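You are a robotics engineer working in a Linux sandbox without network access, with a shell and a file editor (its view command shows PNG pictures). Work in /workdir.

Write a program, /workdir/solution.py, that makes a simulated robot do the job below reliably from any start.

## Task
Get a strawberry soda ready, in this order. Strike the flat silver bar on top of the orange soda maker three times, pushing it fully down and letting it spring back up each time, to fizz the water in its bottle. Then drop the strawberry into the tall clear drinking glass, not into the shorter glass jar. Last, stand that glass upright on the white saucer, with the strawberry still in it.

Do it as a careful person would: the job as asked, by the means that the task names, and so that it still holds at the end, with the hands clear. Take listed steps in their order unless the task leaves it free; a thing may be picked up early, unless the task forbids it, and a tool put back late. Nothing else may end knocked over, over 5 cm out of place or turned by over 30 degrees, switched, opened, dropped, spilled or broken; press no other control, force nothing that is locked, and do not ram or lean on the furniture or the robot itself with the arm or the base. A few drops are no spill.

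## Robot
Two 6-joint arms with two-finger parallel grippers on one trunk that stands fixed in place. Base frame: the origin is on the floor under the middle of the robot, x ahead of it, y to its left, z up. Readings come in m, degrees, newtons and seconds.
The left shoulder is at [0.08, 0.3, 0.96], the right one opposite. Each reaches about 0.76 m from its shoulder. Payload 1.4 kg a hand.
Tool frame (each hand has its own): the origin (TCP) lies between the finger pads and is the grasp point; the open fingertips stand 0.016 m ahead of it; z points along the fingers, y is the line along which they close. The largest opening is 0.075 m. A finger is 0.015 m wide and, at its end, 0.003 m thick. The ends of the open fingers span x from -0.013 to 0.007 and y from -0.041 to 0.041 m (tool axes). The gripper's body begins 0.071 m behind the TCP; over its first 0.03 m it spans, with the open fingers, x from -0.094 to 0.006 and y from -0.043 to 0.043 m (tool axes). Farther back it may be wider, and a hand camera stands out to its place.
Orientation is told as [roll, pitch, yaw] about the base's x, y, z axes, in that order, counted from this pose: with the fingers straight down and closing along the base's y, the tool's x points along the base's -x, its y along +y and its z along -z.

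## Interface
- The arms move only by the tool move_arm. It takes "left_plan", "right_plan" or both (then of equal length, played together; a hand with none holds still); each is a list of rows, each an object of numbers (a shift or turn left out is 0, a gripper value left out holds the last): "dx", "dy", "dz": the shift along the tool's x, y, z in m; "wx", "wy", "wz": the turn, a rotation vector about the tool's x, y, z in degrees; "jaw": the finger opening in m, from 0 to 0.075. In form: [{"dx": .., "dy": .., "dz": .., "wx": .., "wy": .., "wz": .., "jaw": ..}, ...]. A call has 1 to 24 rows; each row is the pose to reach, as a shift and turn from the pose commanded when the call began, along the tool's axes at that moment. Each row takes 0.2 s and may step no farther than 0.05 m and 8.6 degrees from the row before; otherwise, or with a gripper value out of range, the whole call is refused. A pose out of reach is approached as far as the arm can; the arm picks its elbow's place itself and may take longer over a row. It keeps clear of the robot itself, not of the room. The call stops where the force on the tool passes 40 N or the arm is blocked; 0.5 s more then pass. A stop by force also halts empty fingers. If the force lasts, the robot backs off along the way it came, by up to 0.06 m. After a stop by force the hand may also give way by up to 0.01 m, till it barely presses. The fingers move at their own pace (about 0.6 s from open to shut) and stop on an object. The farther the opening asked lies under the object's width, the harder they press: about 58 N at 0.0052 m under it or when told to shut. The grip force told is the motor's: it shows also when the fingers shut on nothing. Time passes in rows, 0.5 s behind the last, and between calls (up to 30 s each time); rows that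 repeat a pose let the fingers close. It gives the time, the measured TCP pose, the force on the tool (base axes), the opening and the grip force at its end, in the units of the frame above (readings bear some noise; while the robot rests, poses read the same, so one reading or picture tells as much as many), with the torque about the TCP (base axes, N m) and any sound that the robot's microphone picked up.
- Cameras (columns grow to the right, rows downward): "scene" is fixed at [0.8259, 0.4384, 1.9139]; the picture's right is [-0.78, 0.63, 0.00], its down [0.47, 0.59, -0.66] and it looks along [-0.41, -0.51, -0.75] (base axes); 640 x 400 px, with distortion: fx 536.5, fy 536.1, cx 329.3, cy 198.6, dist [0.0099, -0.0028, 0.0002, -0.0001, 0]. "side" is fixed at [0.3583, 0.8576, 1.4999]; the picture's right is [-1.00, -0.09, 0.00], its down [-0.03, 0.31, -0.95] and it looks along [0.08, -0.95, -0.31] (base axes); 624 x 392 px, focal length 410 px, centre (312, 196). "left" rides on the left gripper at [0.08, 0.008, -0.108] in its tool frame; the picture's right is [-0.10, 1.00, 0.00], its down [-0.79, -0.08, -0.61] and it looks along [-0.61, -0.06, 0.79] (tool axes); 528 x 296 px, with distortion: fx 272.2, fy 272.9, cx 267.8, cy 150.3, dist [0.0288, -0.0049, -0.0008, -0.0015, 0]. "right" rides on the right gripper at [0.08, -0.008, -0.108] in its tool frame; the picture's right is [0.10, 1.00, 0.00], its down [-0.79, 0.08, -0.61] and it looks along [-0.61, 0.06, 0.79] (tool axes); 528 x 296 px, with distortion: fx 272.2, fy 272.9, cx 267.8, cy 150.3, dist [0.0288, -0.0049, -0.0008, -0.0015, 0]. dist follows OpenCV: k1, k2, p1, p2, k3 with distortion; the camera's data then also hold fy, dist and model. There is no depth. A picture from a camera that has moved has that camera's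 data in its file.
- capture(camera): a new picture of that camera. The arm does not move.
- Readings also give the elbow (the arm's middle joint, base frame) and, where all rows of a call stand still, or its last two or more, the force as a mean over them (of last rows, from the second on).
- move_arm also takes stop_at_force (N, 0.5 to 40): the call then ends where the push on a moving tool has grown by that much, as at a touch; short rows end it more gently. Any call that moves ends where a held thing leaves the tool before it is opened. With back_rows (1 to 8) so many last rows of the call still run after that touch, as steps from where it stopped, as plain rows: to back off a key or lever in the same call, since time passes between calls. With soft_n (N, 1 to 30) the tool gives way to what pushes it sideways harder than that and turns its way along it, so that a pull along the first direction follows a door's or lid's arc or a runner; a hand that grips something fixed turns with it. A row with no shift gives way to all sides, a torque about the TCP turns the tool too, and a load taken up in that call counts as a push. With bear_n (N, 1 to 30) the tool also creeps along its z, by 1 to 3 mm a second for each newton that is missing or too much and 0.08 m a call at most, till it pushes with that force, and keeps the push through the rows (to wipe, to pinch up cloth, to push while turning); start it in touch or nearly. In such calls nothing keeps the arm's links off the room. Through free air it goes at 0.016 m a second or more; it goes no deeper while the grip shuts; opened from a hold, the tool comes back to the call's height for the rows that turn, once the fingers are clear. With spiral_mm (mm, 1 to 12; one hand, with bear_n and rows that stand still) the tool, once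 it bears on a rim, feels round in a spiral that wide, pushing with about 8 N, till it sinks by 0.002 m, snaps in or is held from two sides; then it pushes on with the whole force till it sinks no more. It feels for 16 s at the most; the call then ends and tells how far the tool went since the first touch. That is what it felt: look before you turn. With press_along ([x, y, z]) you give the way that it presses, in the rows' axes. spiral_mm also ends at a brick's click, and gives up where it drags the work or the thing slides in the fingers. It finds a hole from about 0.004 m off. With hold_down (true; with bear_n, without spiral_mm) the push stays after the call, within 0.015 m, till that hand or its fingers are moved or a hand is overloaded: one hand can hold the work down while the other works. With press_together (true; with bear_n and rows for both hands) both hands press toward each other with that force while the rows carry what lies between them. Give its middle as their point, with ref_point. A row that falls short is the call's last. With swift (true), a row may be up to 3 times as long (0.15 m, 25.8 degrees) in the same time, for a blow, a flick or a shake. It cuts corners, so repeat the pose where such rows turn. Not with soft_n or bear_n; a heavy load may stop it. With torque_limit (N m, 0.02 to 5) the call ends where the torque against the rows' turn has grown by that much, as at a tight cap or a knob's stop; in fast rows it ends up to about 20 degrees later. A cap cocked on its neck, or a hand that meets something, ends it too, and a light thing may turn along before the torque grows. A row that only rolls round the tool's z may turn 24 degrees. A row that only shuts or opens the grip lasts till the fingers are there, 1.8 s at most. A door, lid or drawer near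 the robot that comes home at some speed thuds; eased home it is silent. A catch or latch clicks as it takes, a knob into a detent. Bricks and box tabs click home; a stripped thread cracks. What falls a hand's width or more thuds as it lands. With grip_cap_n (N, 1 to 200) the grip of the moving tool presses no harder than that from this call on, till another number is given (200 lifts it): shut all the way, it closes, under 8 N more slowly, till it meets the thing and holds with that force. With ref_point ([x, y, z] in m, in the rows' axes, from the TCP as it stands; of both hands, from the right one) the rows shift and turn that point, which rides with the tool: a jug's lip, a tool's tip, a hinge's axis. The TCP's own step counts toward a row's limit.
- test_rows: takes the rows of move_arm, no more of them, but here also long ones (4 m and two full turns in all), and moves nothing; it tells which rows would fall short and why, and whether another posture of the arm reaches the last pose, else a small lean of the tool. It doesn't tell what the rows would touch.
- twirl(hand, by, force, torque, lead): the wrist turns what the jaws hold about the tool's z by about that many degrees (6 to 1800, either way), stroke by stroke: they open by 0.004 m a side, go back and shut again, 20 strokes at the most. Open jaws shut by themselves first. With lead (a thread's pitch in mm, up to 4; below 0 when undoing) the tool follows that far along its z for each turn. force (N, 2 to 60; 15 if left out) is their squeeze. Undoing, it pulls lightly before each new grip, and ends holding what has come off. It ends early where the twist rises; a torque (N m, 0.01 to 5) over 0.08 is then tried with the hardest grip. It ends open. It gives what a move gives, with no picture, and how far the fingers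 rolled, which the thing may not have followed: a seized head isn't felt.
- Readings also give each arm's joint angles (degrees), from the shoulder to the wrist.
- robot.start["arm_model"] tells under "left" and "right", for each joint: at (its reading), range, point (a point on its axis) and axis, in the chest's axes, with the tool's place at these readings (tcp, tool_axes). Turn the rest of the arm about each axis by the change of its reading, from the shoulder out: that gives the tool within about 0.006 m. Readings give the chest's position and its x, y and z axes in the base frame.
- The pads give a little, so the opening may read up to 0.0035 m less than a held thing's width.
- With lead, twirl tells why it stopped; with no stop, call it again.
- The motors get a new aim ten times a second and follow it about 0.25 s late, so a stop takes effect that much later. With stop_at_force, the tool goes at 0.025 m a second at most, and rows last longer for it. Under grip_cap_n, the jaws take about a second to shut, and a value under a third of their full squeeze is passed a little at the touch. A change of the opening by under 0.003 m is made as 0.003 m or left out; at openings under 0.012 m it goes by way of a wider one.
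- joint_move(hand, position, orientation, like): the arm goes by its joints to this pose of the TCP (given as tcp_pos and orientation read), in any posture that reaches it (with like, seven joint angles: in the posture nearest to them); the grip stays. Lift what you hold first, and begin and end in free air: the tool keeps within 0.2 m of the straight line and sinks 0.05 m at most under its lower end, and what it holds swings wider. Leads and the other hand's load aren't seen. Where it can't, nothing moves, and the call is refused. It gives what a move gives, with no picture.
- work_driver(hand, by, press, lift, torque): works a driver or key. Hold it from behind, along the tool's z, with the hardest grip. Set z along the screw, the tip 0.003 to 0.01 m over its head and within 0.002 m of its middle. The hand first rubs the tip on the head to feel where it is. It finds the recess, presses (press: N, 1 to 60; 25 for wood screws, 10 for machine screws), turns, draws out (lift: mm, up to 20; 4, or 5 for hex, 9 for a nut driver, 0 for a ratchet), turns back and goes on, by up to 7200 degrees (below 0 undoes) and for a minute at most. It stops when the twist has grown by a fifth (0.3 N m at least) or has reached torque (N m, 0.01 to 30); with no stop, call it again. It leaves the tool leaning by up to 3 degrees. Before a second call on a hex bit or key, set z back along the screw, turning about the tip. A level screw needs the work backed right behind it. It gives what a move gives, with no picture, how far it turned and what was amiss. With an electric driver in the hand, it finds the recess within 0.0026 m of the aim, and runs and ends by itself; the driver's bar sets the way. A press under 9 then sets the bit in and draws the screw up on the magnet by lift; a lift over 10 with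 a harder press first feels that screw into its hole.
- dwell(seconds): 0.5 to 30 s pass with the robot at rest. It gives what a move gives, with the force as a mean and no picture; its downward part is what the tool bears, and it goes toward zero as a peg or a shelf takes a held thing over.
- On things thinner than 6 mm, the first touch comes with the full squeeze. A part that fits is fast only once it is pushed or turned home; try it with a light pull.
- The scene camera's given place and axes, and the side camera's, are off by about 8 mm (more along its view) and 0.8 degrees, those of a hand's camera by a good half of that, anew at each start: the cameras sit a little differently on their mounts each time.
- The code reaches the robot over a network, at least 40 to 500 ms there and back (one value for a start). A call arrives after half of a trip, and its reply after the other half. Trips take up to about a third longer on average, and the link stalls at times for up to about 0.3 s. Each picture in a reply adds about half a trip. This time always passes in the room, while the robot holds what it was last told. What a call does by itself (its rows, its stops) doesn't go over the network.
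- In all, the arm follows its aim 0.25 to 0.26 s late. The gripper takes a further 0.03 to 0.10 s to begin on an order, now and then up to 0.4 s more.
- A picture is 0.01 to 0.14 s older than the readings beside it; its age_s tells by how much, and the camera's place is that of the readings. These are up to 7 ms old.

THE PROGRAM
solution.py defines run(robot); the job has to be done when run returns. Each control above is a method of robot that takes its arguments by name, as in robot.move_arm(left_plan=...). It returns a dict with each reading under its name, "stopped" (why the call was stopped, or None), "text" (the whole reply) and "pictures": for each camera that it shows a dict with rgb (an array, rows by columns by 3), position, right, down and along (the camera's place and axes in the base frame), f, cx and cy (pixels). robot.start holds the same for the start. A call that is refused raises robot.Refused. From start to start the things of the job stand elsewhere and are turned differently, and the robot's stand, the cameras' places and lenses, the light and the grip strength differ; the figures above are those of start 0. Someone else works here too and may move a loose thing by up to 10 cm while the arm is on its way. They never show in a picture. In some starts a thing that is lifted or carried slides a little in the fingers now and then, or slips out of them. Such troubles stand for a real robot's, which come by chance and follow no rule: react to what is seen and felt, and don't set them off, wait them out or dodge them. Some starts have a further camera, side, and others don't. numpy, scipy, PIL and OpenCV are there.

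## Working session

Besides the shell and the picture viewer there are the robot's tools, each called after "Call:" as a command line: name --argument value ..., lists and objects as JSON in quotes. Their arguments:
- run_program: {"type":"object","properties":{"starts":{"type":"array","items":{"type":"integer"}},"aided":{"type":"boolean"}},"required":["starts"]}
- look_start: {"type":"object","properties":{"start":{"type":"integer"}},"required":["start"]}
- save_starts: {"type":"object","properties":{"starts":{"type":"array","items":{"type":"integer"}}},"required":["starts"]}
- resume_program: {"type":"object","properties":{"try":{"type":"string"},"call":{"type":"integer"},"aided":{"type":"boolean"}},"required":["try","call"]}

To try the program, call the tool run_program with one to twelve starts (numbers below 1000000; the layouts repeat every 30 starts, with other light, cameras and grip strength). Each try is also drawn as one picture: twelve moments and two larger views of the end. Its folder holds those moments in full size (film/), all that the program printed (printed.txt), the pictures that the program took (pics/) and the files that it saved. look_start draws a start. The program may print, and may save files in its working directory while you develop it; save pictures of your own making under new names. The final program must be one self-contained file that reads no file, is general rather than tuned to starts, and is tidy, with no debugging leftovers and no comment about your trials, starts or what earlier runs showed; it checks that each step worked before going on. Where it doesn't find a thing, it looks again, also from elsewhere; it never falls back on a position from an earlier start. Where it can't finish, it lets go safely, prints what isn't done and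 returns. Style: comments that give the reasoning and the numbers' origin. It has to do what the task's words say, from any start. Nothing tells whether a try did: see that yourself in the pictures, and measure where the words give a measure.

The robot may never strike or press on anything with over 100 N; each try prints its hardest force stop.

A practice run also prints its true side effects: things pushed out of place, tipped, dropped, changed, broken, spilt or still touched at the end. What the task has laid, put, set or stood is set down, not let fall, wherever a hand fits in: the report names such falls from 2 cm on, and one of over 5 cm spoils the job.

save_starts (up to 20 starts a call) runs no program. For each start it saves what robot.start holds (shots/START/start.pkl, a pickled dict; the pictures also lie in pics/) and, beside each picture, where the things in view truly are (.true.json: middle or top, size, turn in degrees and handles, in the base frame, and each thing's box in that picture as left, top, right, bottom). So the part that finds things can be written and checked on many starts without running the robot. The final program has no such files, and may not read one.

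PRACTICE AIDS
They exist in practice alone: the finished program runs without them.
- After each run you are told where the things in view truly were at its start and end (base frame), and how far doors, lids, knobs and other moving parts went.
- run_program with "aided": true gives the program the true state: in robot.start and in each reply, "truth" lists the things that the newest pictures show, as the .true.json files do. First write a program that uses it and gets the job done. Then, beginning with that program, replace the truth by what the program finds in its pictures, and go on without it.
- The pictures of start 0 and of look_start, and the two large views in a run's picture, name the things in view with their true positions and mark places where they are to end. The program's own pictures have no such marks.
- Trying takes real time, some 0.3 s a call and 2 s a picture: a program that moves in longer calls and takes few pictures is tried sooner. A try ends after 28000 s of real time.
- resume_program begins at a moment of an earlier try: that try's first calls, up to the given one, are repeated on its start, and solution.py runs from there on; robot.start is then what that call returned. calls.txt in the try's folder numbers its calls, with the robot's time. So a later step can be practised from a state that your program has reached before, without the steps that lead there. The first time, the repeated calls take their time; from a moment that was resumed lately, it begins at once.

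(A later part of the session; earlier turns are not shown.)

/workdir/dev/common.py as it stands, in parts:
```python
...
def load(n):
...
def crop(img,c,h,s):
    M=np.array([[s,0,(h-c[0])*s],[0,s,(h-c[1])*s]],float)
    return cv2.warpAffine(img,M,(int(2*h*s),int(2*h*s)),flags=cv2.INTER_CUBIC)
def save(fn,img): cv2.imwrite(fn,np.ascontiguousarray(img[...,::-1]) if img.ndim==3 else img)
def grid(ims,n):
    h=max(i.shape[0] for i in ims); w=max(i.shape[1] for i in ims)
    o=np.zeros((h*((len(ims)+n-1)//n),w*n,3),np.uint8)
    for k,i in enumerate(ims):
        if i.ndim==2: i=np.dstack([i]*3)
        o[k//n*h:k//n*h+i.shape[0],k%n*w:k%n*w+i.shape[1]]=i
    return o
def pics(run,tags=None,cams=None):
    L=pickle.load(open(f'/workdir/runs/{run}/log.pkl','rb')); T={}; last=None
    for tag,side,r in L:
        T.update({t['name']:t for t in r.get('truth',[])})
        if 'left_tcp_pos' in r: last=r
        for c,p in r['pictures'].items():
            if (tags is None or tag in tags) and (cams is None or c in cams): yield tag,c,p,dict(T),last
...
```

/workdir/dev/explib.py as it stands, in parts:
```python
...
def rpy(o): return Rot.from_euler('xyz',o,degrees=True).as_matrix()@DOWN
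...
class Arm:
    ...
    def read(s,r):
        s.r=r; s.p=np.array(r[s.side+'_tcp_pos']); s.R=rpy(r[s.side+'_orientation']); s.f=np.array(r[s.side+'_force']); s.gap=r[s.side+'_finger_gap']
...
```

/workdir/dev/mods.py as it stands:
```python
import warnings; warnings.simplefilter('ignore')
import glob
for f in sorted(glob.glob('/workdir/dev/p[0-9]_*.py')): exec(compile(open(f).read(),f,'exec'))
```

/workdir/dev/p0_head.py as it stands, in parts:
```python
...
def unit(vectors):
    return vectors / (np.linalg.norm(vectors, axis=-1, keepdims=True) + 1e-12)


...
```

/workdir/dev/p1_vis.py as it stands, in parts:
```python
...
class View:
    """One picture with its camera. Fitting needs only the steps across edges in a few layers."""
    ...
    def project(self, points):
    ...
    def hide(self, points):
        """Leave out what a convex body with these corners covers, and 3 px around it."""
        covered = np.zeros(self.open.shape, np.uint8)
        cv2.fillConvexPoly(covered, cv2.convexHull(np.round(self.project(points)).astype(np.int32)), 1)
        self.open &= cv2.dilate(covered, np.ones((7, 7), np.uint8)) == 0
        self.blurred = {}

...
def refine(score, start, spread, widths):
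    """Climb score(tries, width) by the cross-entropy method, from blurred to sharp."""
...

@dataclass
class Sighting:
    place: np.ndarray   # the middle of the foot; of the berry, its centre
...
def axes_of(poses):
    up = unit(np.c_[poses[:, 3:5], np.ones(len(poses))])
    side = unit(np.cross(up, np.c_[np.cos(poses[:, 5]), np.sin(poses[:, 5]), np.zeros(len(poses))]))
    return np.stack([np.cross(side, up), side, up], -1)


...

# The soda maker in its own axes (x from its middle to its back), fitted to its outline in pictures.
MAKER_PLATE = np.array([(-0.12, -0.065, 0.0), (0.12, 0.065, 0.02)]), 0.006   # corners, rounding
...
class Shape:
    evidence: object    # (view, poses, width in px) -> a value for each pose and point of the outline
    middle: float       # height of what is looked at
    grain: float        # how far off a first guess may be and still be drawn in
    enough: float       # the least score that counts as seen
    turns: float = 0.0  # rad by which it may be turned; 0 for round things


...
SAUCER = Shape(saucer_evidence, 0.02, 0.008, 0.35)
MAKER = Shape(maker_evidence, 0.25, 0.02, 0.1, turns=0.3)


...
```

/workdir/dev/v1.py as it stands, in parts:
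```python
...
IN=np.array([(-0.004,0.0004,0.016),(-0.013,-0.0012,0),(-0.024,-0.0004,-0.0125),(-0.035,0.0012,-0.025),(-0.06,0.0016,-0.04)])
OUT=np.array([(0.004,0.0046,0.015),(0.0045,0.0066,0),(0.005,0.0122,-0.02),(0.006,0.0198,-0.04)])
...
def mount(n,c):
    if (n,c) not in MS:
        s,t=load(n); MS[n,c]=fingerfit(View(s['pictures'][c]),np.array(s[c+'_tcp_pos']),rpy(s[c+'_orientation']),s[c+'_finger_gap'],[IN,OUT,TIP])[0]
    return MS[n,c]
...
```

View /workdir/dev/z.png

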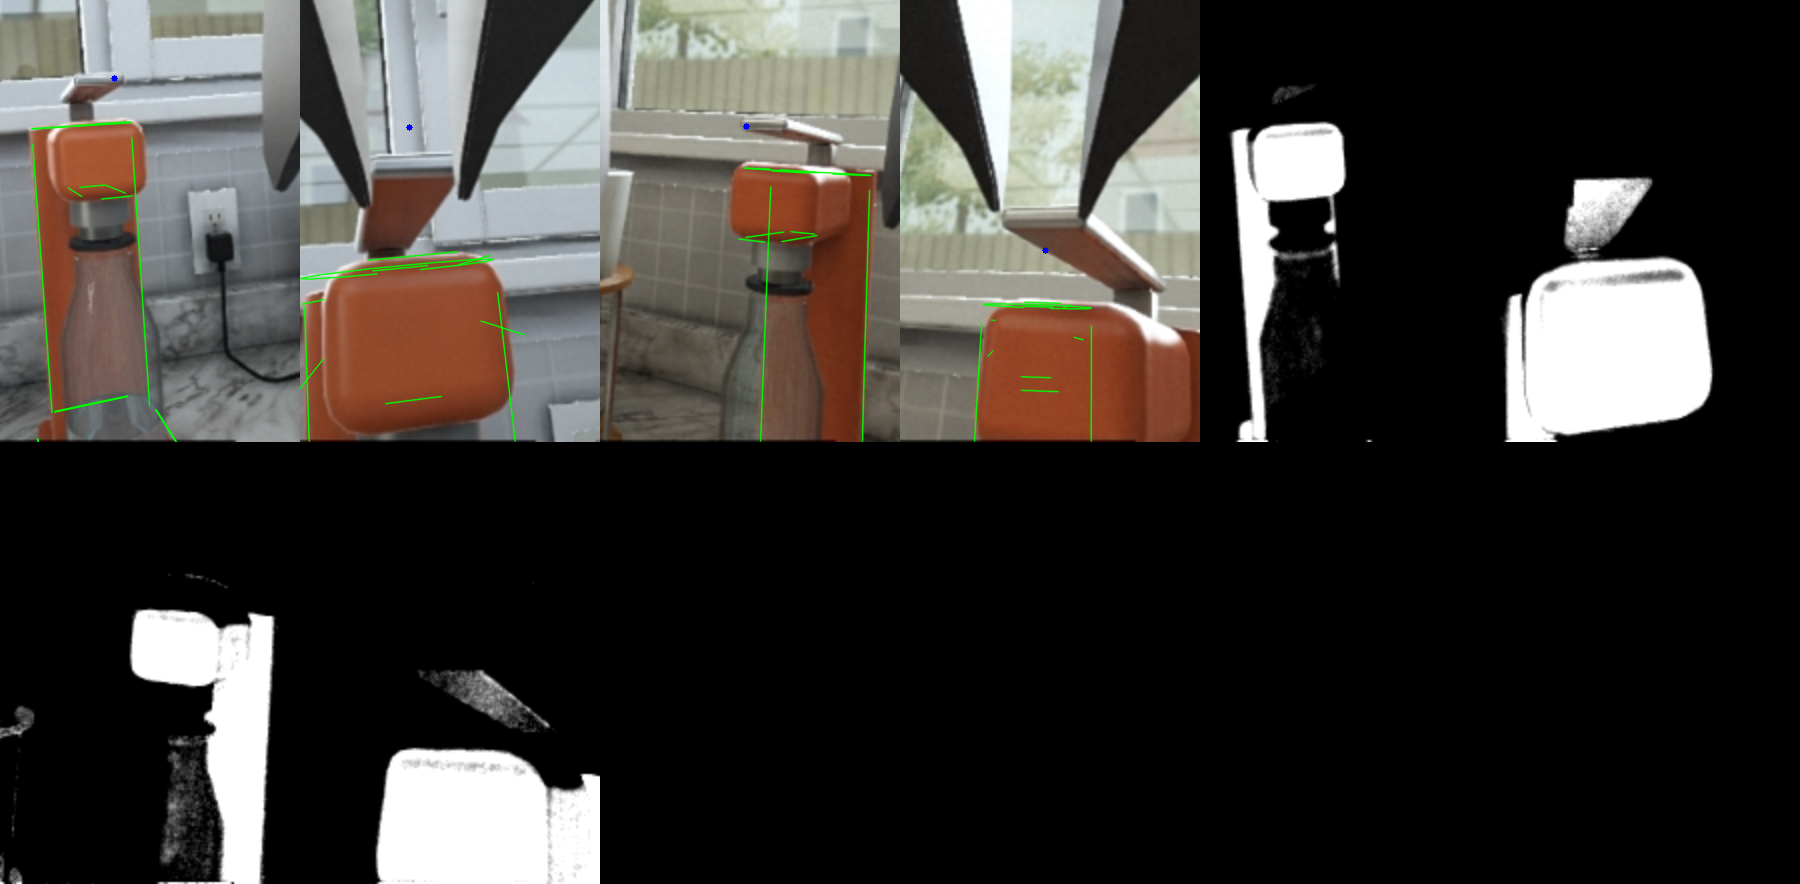

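```bash
cd /workdir/dev; python3 - <<'E'
s=open('p1_vis.py').read()
a=s.index("# The soda maker in its own axes"); b=s.index("@dataclass\nclass Shape")
s=s[:a]+s[b:]
s=s.replace("""    turns: float = 0.0  # rad by which it may be turned; 0 for round things
""","").replace("MAKER = Shape(maker_evidence, 0.25, 0.02, 0.1, turns=0.3)\n","")
open('p1_vis.py','w').write(s)
E
cat > t3.py <<'E'
import mods
from mods import *
from common import load,pics,save,grid
from v1 import mount,IN,OUT
from explib import rpy
def hv(n,c,p,last):
    R=rpy(last[c+'_orientation']); o=np.array(last[c+'_tcp_pos']); gap=last[c+'_finger_gap']
    v=View(p,0.055); v.eye=v.eye+R@mount(n,c); v.rgb=p['rgb']; v.tcp=o; v.R=R
    for sg in(1,-1):
        K=np.vstack([IN,OUT,[(0.007,0.026,-0.06),(-0.08,0,-0.06),(-0.08,0.026,-0.06),(0.007,0,-0.06)]]); v.hide(o+((K+[0,gap/2,0])*[1,sg,1])@R.T)
    return v
BAR_END=np.array([-0.09,0,0.362])
def box(low,high,r=0.0):
    low,high=np.array(low),np.array(high); ways=np.array(list(itertools.product((0,1),repeat=3)))[1:]
    return np.vstack([(low+high)/2+s*((high-low)/2-r+r*unit(ways)) for s in itertools.product((-1,1),repeat=3)])
def rings(x,*levels):
    a=np.linspace(0,2*np.pi,20,endpoint=False); return np.vstack([np.c_[x+r*np.cos(a),r*np.sin(a),np.full(20,h)] for r,h in levels])
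def parts(q): return [(box((-0.12,-0.065,0),(0.12,0.065,0.02),q[0]),1),(rings(q[7],(q[8],0.02),(q[8],q[9])),1),(rings(-0.05,(0.04,0.025),(0.04,q[10]),(q[11],0.27)),0),(box((q[1],-q[2],q[3]),(q[4],q[2],q[5]),q[6]),1),(box((-0.1,-0.018,0.352),(0.065,0.018,0.362)),0)]
def draw(v,X,PP):
    A=axes_of(X); U=[np.round(16*v.project(X[:,None,:3]+P@A.transpose(0,2,1))).astype(np.int32) for P,_ in PP]
    for k in range(len(X)):
        m=np.zeros(v.open.shape,np.uint8)
        for u,(_,c) in zip(U,PP): cv2.fillConvexPoly(m,cv2.convexHull(u[k]),c,cv2.LINE_8,4)
        yield m
def ev(v,X,PP):
    if not hasattr(v,'gain'): v.gain=np.clip(np.round(v.layers['orange']*2)-1,-1,1).astype(np.float32)*v.open; v.tot=(v.gain>0).sum()
    return np.array([cv2.mean(v.gain,m)[0]*cv2.countNonZero(m) for m in draw(v,X,PP)])/v.tot-0.003*((X[:,3:5]**2).sum(1)/v.doubt**2+(X[:,5]/0.1)**2)
def ref(a):
    cv2.setNumThreads(1); i,x,sp,q=a; return refine(lambda Y,w:ev(D[i][0],Y,parts(q)),x,[sp]*3+[sp*1.5]*3,[0,0])
D=[]
for n in range(0,40,3):
    s,t=load(n); v=View(s['pictures']['scene']); v.rgb=s['pictures']['scene']['rgb']; D.append((v,np.array(t['soda maker lever']['handles'][0])-BAR_END))
nf=len(D)
for n in(1,2,3,8,13,17):
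    for tag,c,p,T,last in pics(f'007_start{n}',('l1','l2')): D.append((hv(n,c,p,last),np.array(T['soda maker lever']['handles'][0])-BAR_END))
if __name__=='__main__':
    from multiprocessing import Pool
    q=np.array([0.006,-0.085,0.04,0.27,0.05,0.33,0.015,0.063,0.05,0.33,0.15,0.015])
    X=[np.r_[d[1],0,0,0] for d in D]
    for it in range(5):
        with Pool(2) as P: X=P.map(ref,[(i,x,0.012 if it==0 else 0.004,q) for i,x in enumerate(X)])
        for k in range(len(q)):
            R=[]
            for dd in(-0.004,-0.002,-0.001,0,0.001,0.002,0.004):
                q2=q.copy(); q2[k]+=dd; R.append((np.mean([ev(d[0],x[None],parts(q2))[0] for d,x in zip(D,X)]),dd))
            q[k]+=max(R)[1]
        E=np.array([x[:3]+axes_of(x[None])[0]@BAR_END-d[1]-BAR_END for d,x in zip(D,X)])
        print(q.round(3).tolist(),round(max(R)[0],3),'fixed',(np.median(E[:nf],0)*1000).round(1),'hand',(np.median(E[nf:],0)*1000).round(1))
    print(np.c_[(E[nf:]*1000).round(0),np.degrees(np.array(X)[nf:,3:]).round(1)])
    ims=[]
    for (v,_),x in list(zip(D,X))[nf-2:]:
        m=next(draw(v,x[None],parts(q))); im=v.rgb.copy(); cv2.drawContours(im,cv2.findContours(m,cv2.RETR_LIST,cv2.CHAIN_APPROX_NONE)[0],-1,(0,255,0),1)
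        c=v.project(x[:3]+axes_of(x[None])[0]@BAR_END); cv2.circle(im,tuple(np.round(c).astype(int)),2,(0,0,255),-1)
        from common import crop
        ims.append(crop(im,v.project(x[:3]+axes_of(x[None])[0]@[-0.05,0,0.31]),100,1.5)[::-1,::-1])
    save('z.png',grid(ims,6))
E
export OMP_NUM_THREADS=1 OPENBLAS_NUM_THREADS=1; time python3 t3.py
```

```text
[0.008, -0.086, 0.039, 0.27, 0.051, 0.33, 0.015, 0.065, 0.049, 0.329, 0.148, 0.019] 0.898 fixed [  7.6  -9.3 -10. ] hand [29.6 -2.  12.4]
[0.008, -0.086, 0.039, 0.27, 0.05, 0.33, 0.015, 0.066, 0.049, 0.328, 0.144, 0.021] 0.904 fixed [ 5.6 -8.6 -8.2] hand [27.1 -2.3 12.2]
[0.012, -0.086, 0.039, 0.27, 0.052, 0.33, 0.015, 0.067, 0.049, 0.328, 0.14, 0.022] 0.906 fixed [ 5.5 -8.8 -8.7] hand [26.9 -2.  12.1]
[0.012, -0.086, 0.039, 0.27, 0.056, 0.33, 0.015, 0.067, 0.049, 0.328, 0.136, 0.022] 0.907 fixed [  4.2  -8.7 -10.5] hand [27.4 -2.2 12.1]
[0.012, -0.086, 0.039, 0.27, 0.056, 0.33, 0.015, 0.067, 0.049, 0.328, 0.134, 0.022] 0.908 fixed [  3.3  -8.7 -10.6] hand [27.2 -2.3 12. ]
[[ 37.    0.   23.    0.    0.1   0.9]
 [  6.    2.   18.   -1.9   0.5   0.4]
 [ 48.   17.   -8.    0.6   1.   -2.3]
 [ 19.    5.   -3.   -0.4   0.3  -1.9]
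 [ 47.  -10.   14.    1.8   1.1   1.3]
 [ 10.   -2.   12.   -1.8   0.4  -0.5]
 [ 37.  -26.    4.    0.9  -4.6  -2.8]
 [ 14.   -3.    4.   -3.   -4.5  -0.7]
 [ 35.   -8.   13.   -0.1  -2.6   1.2]
 [  9.   -3.   12.   -1.6  -2.5   0.4]]
real	0m19.859s
user	0m30.113s
sys	0m0.227s
```

View /workdir/dev/z.png

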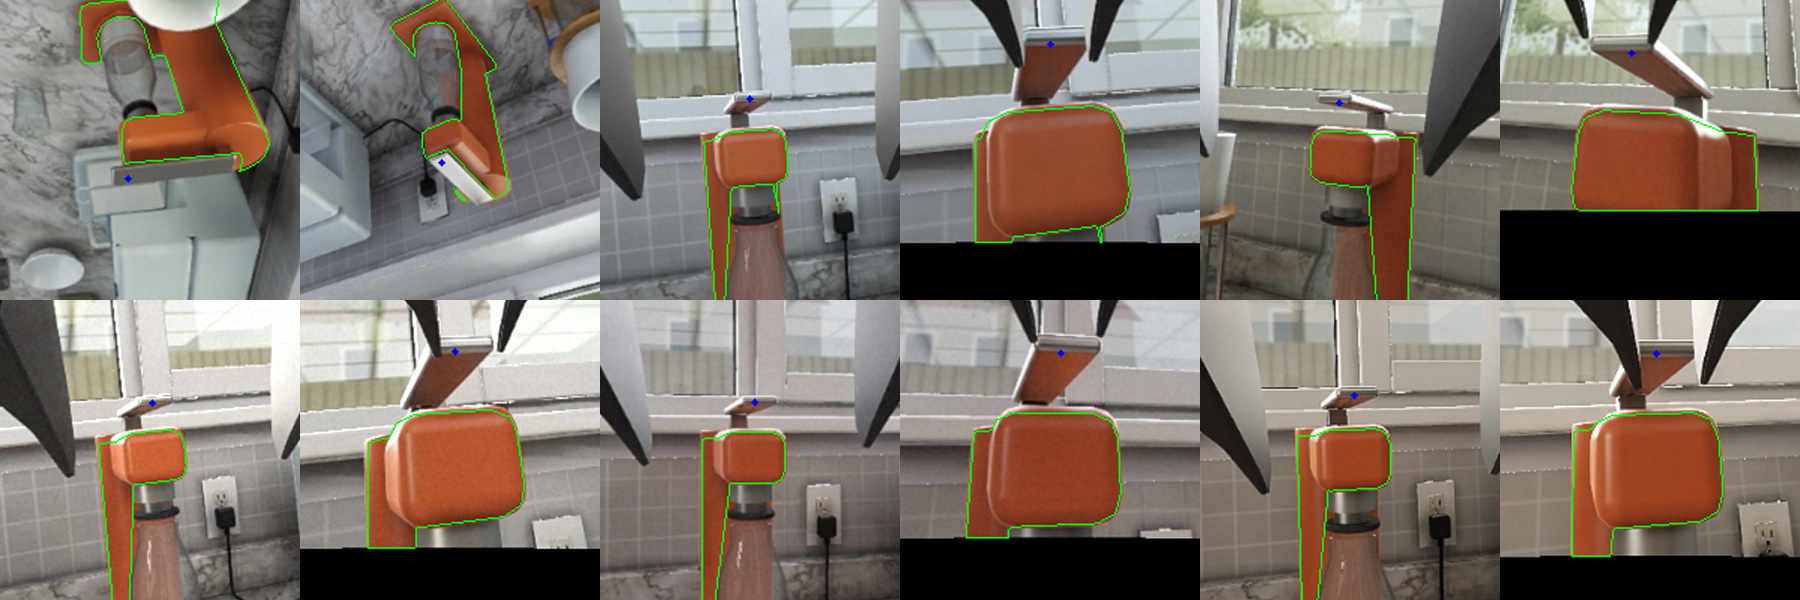

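```bash
cd /workdir/dev; sed -i "s/v.gain=np.clip(np.round(v.layers\['orange'\]\*2)-1,-1,1)/v.gain=np.clip(np.round(cv2.dilate(v.layers['orange'],np.ones((3,3)))*2)-1,-1,1)/; s/q=np.array(\[0.006,-0.085,0.04,0.27,0.05,0.33,0.015,0.063,0.05,0.33,0.15,0.015\])/q=np.array([0.008,-0.086,0.038,0.271,0.05,0.329,0.015,0.065,0.048,0.328,0.14,0.022])/" t3.py; export OMP_NUM_THREADS=1 OPENBLAS_NUM_THREADS=1; python3 t3.py
```

```text
[0.008, -0.087, 0.037, 0.27, 0.049, 0.329, 0.015, 0.066, 0.048, 0.329, 0.136, 0.018] 0.883 fixed [-2.3 -4.7 11.9] hand [ 6.7  0.  12. ]
[0.008, -0.087, 0.037, 0.27, 0.05, 0.329, 0.015, 0.066, 0.048, 0.329, 0.132, 0.019] 0.888 fixed [-2.2 -3.8 12.6] hand [ 7.2 -1.9 12.6]
[0.008, -0.087, 0.037, 0.27, 0.046, 0.329, 0.015, 0.067, 0.048, 0.329, 0.13, 0.019] 0.888 fixed [-2.7 -4.1 12.6] hand [ 7.3 -1.8 12.4]
[0.008, -0.087, 0.037, 0.27, 0.042, 0.329, 0.015, 0.067, 0.048, 0.329, 0.129, 0.019] 0.889 fixed [-2.6 -3.3 11. ] hand [ 7.9 -1.5 12.3]
[0.008, -0.087, 0.037, 0.27, 0.042, 0.329, 0.015, 0.067, 0.048, 0.329, 0.127, 0.019] 0.889 fixed [-2.4 -3.1 10.4] hand [ 8.5 -1.3 12.2]
[[ 10.    1.   23.   -2.1   0.6   2.2]
 [ -4.    1.   18.   -2.2   0.4   1. ]
 [ 21.    9.   -6.    0.6   0.5  -2.6]
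 [  7.    0.   -2.   -0.1   0.3  -1.6]
 [ 17.   -6.   14.   -0.5   1.8   2.2]
 [ -1.   -0.   12.   -1.4   0.3  -0.3]
 [ 12.  -22.    4.   -1.1  -3.9  -1.3]
 [  4.   -2.    5.   -2.2  -4.6  -0.2]
 [ 11.   -6.   14.   -0.9  -2.4   1.8]
 [ -2.   -2.   12.   -2.2  -2.5   0.9]]
```

```bash
cd /workdir/dev; python3 -c "
from common import *
from collections import Counter
C=Counter()
for n in range(30):
    h=load(n)[1]['soda maker lever']['handles'][0]; C[(h[0],h[1],round(min(np.hypot(h[0]-0.06,h[1]-s) for s in(0.3,-0.3)),3))]+=1
print(sorted(C.items(),key=lambda k:k[0][2]))
L=pickle.load(open('/workdir/runs/006_start16/log.pkl','rb'))
for tag,side,r in L:
    if side+'_tcp_pos' in r and tag in('grip','lift','carry','lower','open','back'):
        T={t['name']:t for t in r['truth']}; print(tag,r[side+'_tcp_pos'],r[side+'_orientation'],r[side+'_force'],r[side+'_finger_gap'],r[side+'_grasp_force'],T.get('water glass',{}).get('centre'),T.get('water glass',{}).get('tilt'))
print(r.keys()); print(r['text'][-600:])
"; cat e3.py | head -50
```

```text
[((0.64, 0.22, np.float64(0.585)), 3), ((0.59, -0.03, np.float64(0.595)), 3), ((0.64, 0.12, np.float64(0.607)), 1), ((0.64, -0.08, np.float64(0.62)), 6), ((0.69, 0.22, np.float64(0.635)), 4), ((0.69, 0.17, np.float64(0.643)), 7), ((0.64, 0.02, np.float64(0.644)), 6)]
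lift [0.4714, -0.08, 1.0569] [0.1, -29.2, 28.2] [3.7, 2.3, 1.0] 0.0 0.1 [0.44, -0.204, 0.945] 0
grip [0.4397, -0.2035, 0.9437] [0.2, -54.8, 14.1] [-0.3, -0.6, 0.3] 0.0682 25.4 [0.439, -0.202, 0.945] 0
lift [0.431, -0.2071, 0.9964] [0.2, -51.5, 14.0] [-0.7, -0.7, -3.8] 0.0682 26.1 [0.43, -0.204, 0.996] 3
carry [0.3723, 0.0153, 0.9997] [0.2, -51.6, 45.0] [-5.1, -4.8, -5.0] 0.0682 25.8 [0.369, 0.022, 0.999] 3
carry [0.4289, 0.0733, 1.0026] [0.2, -52.2, 45.0] [-6.9, -5.0, -4.1] 0.0682 25.5 [0.425, 0.08, 1.001] 3
lower [0.4297, 0.0757, 0.9978] [0.2, -52.5, 45.1] [2.1, 0.7, 0.1] 0.0682 25.9 [0.427, 0.082, 0.996] 3
lower [0.4293, 0.0747, 0.9855] [0.2, -52.2, 45.1] [0.4, 1.1, 0.4] 0.0682 25.7 [0.426, 0.081, 0.984] 3
lower [0.4284, 0.0748, 0.9763] [0.2, -52.2, 45.1] [0.6, 0.5, -0.1] 0.0682 25.5 [0.426, 0.081, 0.975] 3
lower [0.4277, 0.0752, 0.9669] [0.2, -52.2, 45.2] [1.1, 0.6, -1.0] 0.0682 25.8 [0.425, 0.081, 0.965] 3
lower [0.4288, 0.0768, 0.9571] [0.2, -52.2, 45.2] [-1.6, -2.6, 0.4] 0.0682 25.7 [0.427, 0.082, 0.956] 3
lower [0.431, 0.0773, 0.9522] [0.2, -53.0, 45.2] [1.0, -1.0, 1.8] 0.0682 25.4 [0.428, 0.084, 0.951] 2
lower [0.4342, 0.0798, 0.951] [0.3, -54.8, 45.1] [3.4, 3.0, 1.9] 0.0682 26.1 [0.431, 0.087, 0.95] 1
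lower [0.4362, 0.0833, 0.95] [0.3, -56.3, 45.1] [0.2, 0.9, 3.9] 0.0682 25.9 [0.433, 0.089, 0.95] 0
open [0.4352, 0.0824, 0.9464] [0.2, -56.1, 45.4] [0.5, 0.4, 2.9] 0.075 0.1 [0.433, 0.089, 0.95] 0
back [0.3815, 0.027, 0.9651] [0.2, -55.5, 45.5] [3.0, 2.1, -0.6] 0.075 0.1 [0.433, 0.089, 0.95] 0
dict_keys(['stopped', 'text', 'taken', 'truth', 'pictures'])
taken
def run(robot):
    T=truth(robot.start)
    g=np.array(T['water glass']['centre']); b=np.array(T['strawberry']['centre']); sc=np.array(T['saucer']['centre']); h=np.array(T['soda maker lever']['handles'][0])
    def pt(r,*n): print('      ',[(k,truth(r)[k]['centre'],truth(r)[k].get('tilt'),truth(r)[k].get('now')) for k in n if k in truth(r)])
    try:
        side='left' if h[1]>0 else 'right'; A=Arm(robot,side); y=A.base[1]
        A.go([0.31,y,1.0],att(0,5),tag='up')
        hd=A.head(h); u=U(hd); B=np.array([*A.base,0])
        A.go(B+0.30*u+[0,0,1.12],att(hd,25),tag='s1'); A.look('s1')
        A.go(B+0.36*u+[0,0,1.22],att(hd,55),tag='s2'); A.look('s2')
        A.go(h-0.10*u+[0,0,-0.01],att(hd,70),tag='s3'); A.look('s3')
        A.go(h-0.08*u+[0,0,0.035],att(hd,90),tag='s4',jaw=0.004)
        top=h+0.005*u+[0,0,0.035]
        A.go(top,att(hd,100),tag='over'); A.look('over')
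        for k in range(3):
            dn=top-[0,0,0.11]; Rd=att(hd,[100,92,88][k])
            if k==0: r=A.go(dn,Rd,hold=1,tag='strike')
            else: r=A.rows([(dn,Rd)]*2,swift=True,tag='strike')
            pt(r,'soda maker lever'); print(A.p); A.look('down')
            r=A.go(top,att(hd,100),tag='release'); pt(r,'soda maker lever')
        A.go(h-0.08*u+[0,0,0.035],att(hd,90),tag='s4')
        A.go(B+0.36*u+[0,0,1.22],att(hd,55),tag='s2',jaw=0.06)
        hd=A.head(b); u=U(hd); R=att(hd,15)
        A.go(b-0.02*u+[0,0,0.17],att(hd,20),tag='b1'); A.look('b1')
        A.go(b-0.08*R[:,2]+[0,0,0.005],R,tag='b2'); A.look('b2')
        A.go(b-0.04*R[:,2]+[0,0,0.005],R,tag='b3'); settle(A,b-0.04*R[:,2]+[0,0,0.005]); A.look('b3')
        A.go(A.cp+0.04*R[:,2],tag='b4',step=0.015); settle(A,b+[0,0,0.005]); A.look('b4')
        r=A.go(A.cp,jaw=0,grip_cap_n=4,hold=0,tag='close'); pt(r,'strawberry'); A.look('closed')
        r=A.go(A.cp+[0,0,0.16],att(hd,25),tag='lift'); pt(r,'strawberry');A.look('lift')
        hd=A.head(g); u=U(hd); R=att(hd,30)
        r=A.go(g-0.06*u+[0,0,0.13],R,tag='g1'); pt(r,'strawberry'); A.look('g1')
        r=A.go(g+[0,0,0.09],R,tag='g2'); settle(A,g+[0,0,0.09]); pt(A.r,'strawberry'); A.look('g2'); A.look('g2','side')
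        r=A.go(A.cp,jaw=0.045,tag='drop'); pt(r,'strawberry','water glass'); A.look('dropped')
        A.go(g-0.08*u+[0,0,0.10],att(hd,45),jaw=0.075,tag='h1'); A.look('h1')
        R=att(hd,55)
        A.go(g-0.11*u+[0,0,0.04],R,tag='h2'); A.look('h2')
        A.go(g-0.07*u+[0,0,0.0],R,tag='h3'); settle(A,g-0.07*u); A.look('h3')
        A.go(A.cp+0.035*u,tag='h4',step=0.015); settle(A,g-0.035*u); A.look('h4')
        A.go(A.cp+0.035*u,tag='h5',step=0.015); settle(A,g); A.look('h5'); pt(A.r,'water glass')
        r=A.go(A.cp,jaw=0,grip_cap_n=25,tag='grip'); pt(r,'water glass'); A.look('grip'); A.look('grip','side')
        r=A.go(A.cp+[0,0,0.06],step=0.015,tag='lift'); pt(r,'water glass','strawberry'); A.look('lift')
        hd=A.head(sc); u=U(hd); R=att(hd,55)
        r=A.go([*(sc-0.08*u)[:2],A.cp[2]],R,step=0.025,tag='carry'); pt(r,'water glass','strawberry'); A.look('carry')
        r=A.go([*sc[:2],A.cp[2]],R,step=0.025,tag='carry'); pt(r,'water glass','strawberry'); A.look('carry2')
        for k in range(7):
            r=A.go(A.cp-[0,0,0.01],tag='lower'); pt(r,'water glass'); print(A.p)
        A.look('set');A.look('set','side')
        r=A.go(A.cp,jaw=0.075,tag='open'); pt(r,'water glass','strawberry')
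        r=A.go(A.cp-0.08*u+[0,0,0.03],step=0.02,tag='back'); pt(r,'water glass','strawberry'); A.look('back')
    finally: dump()
```

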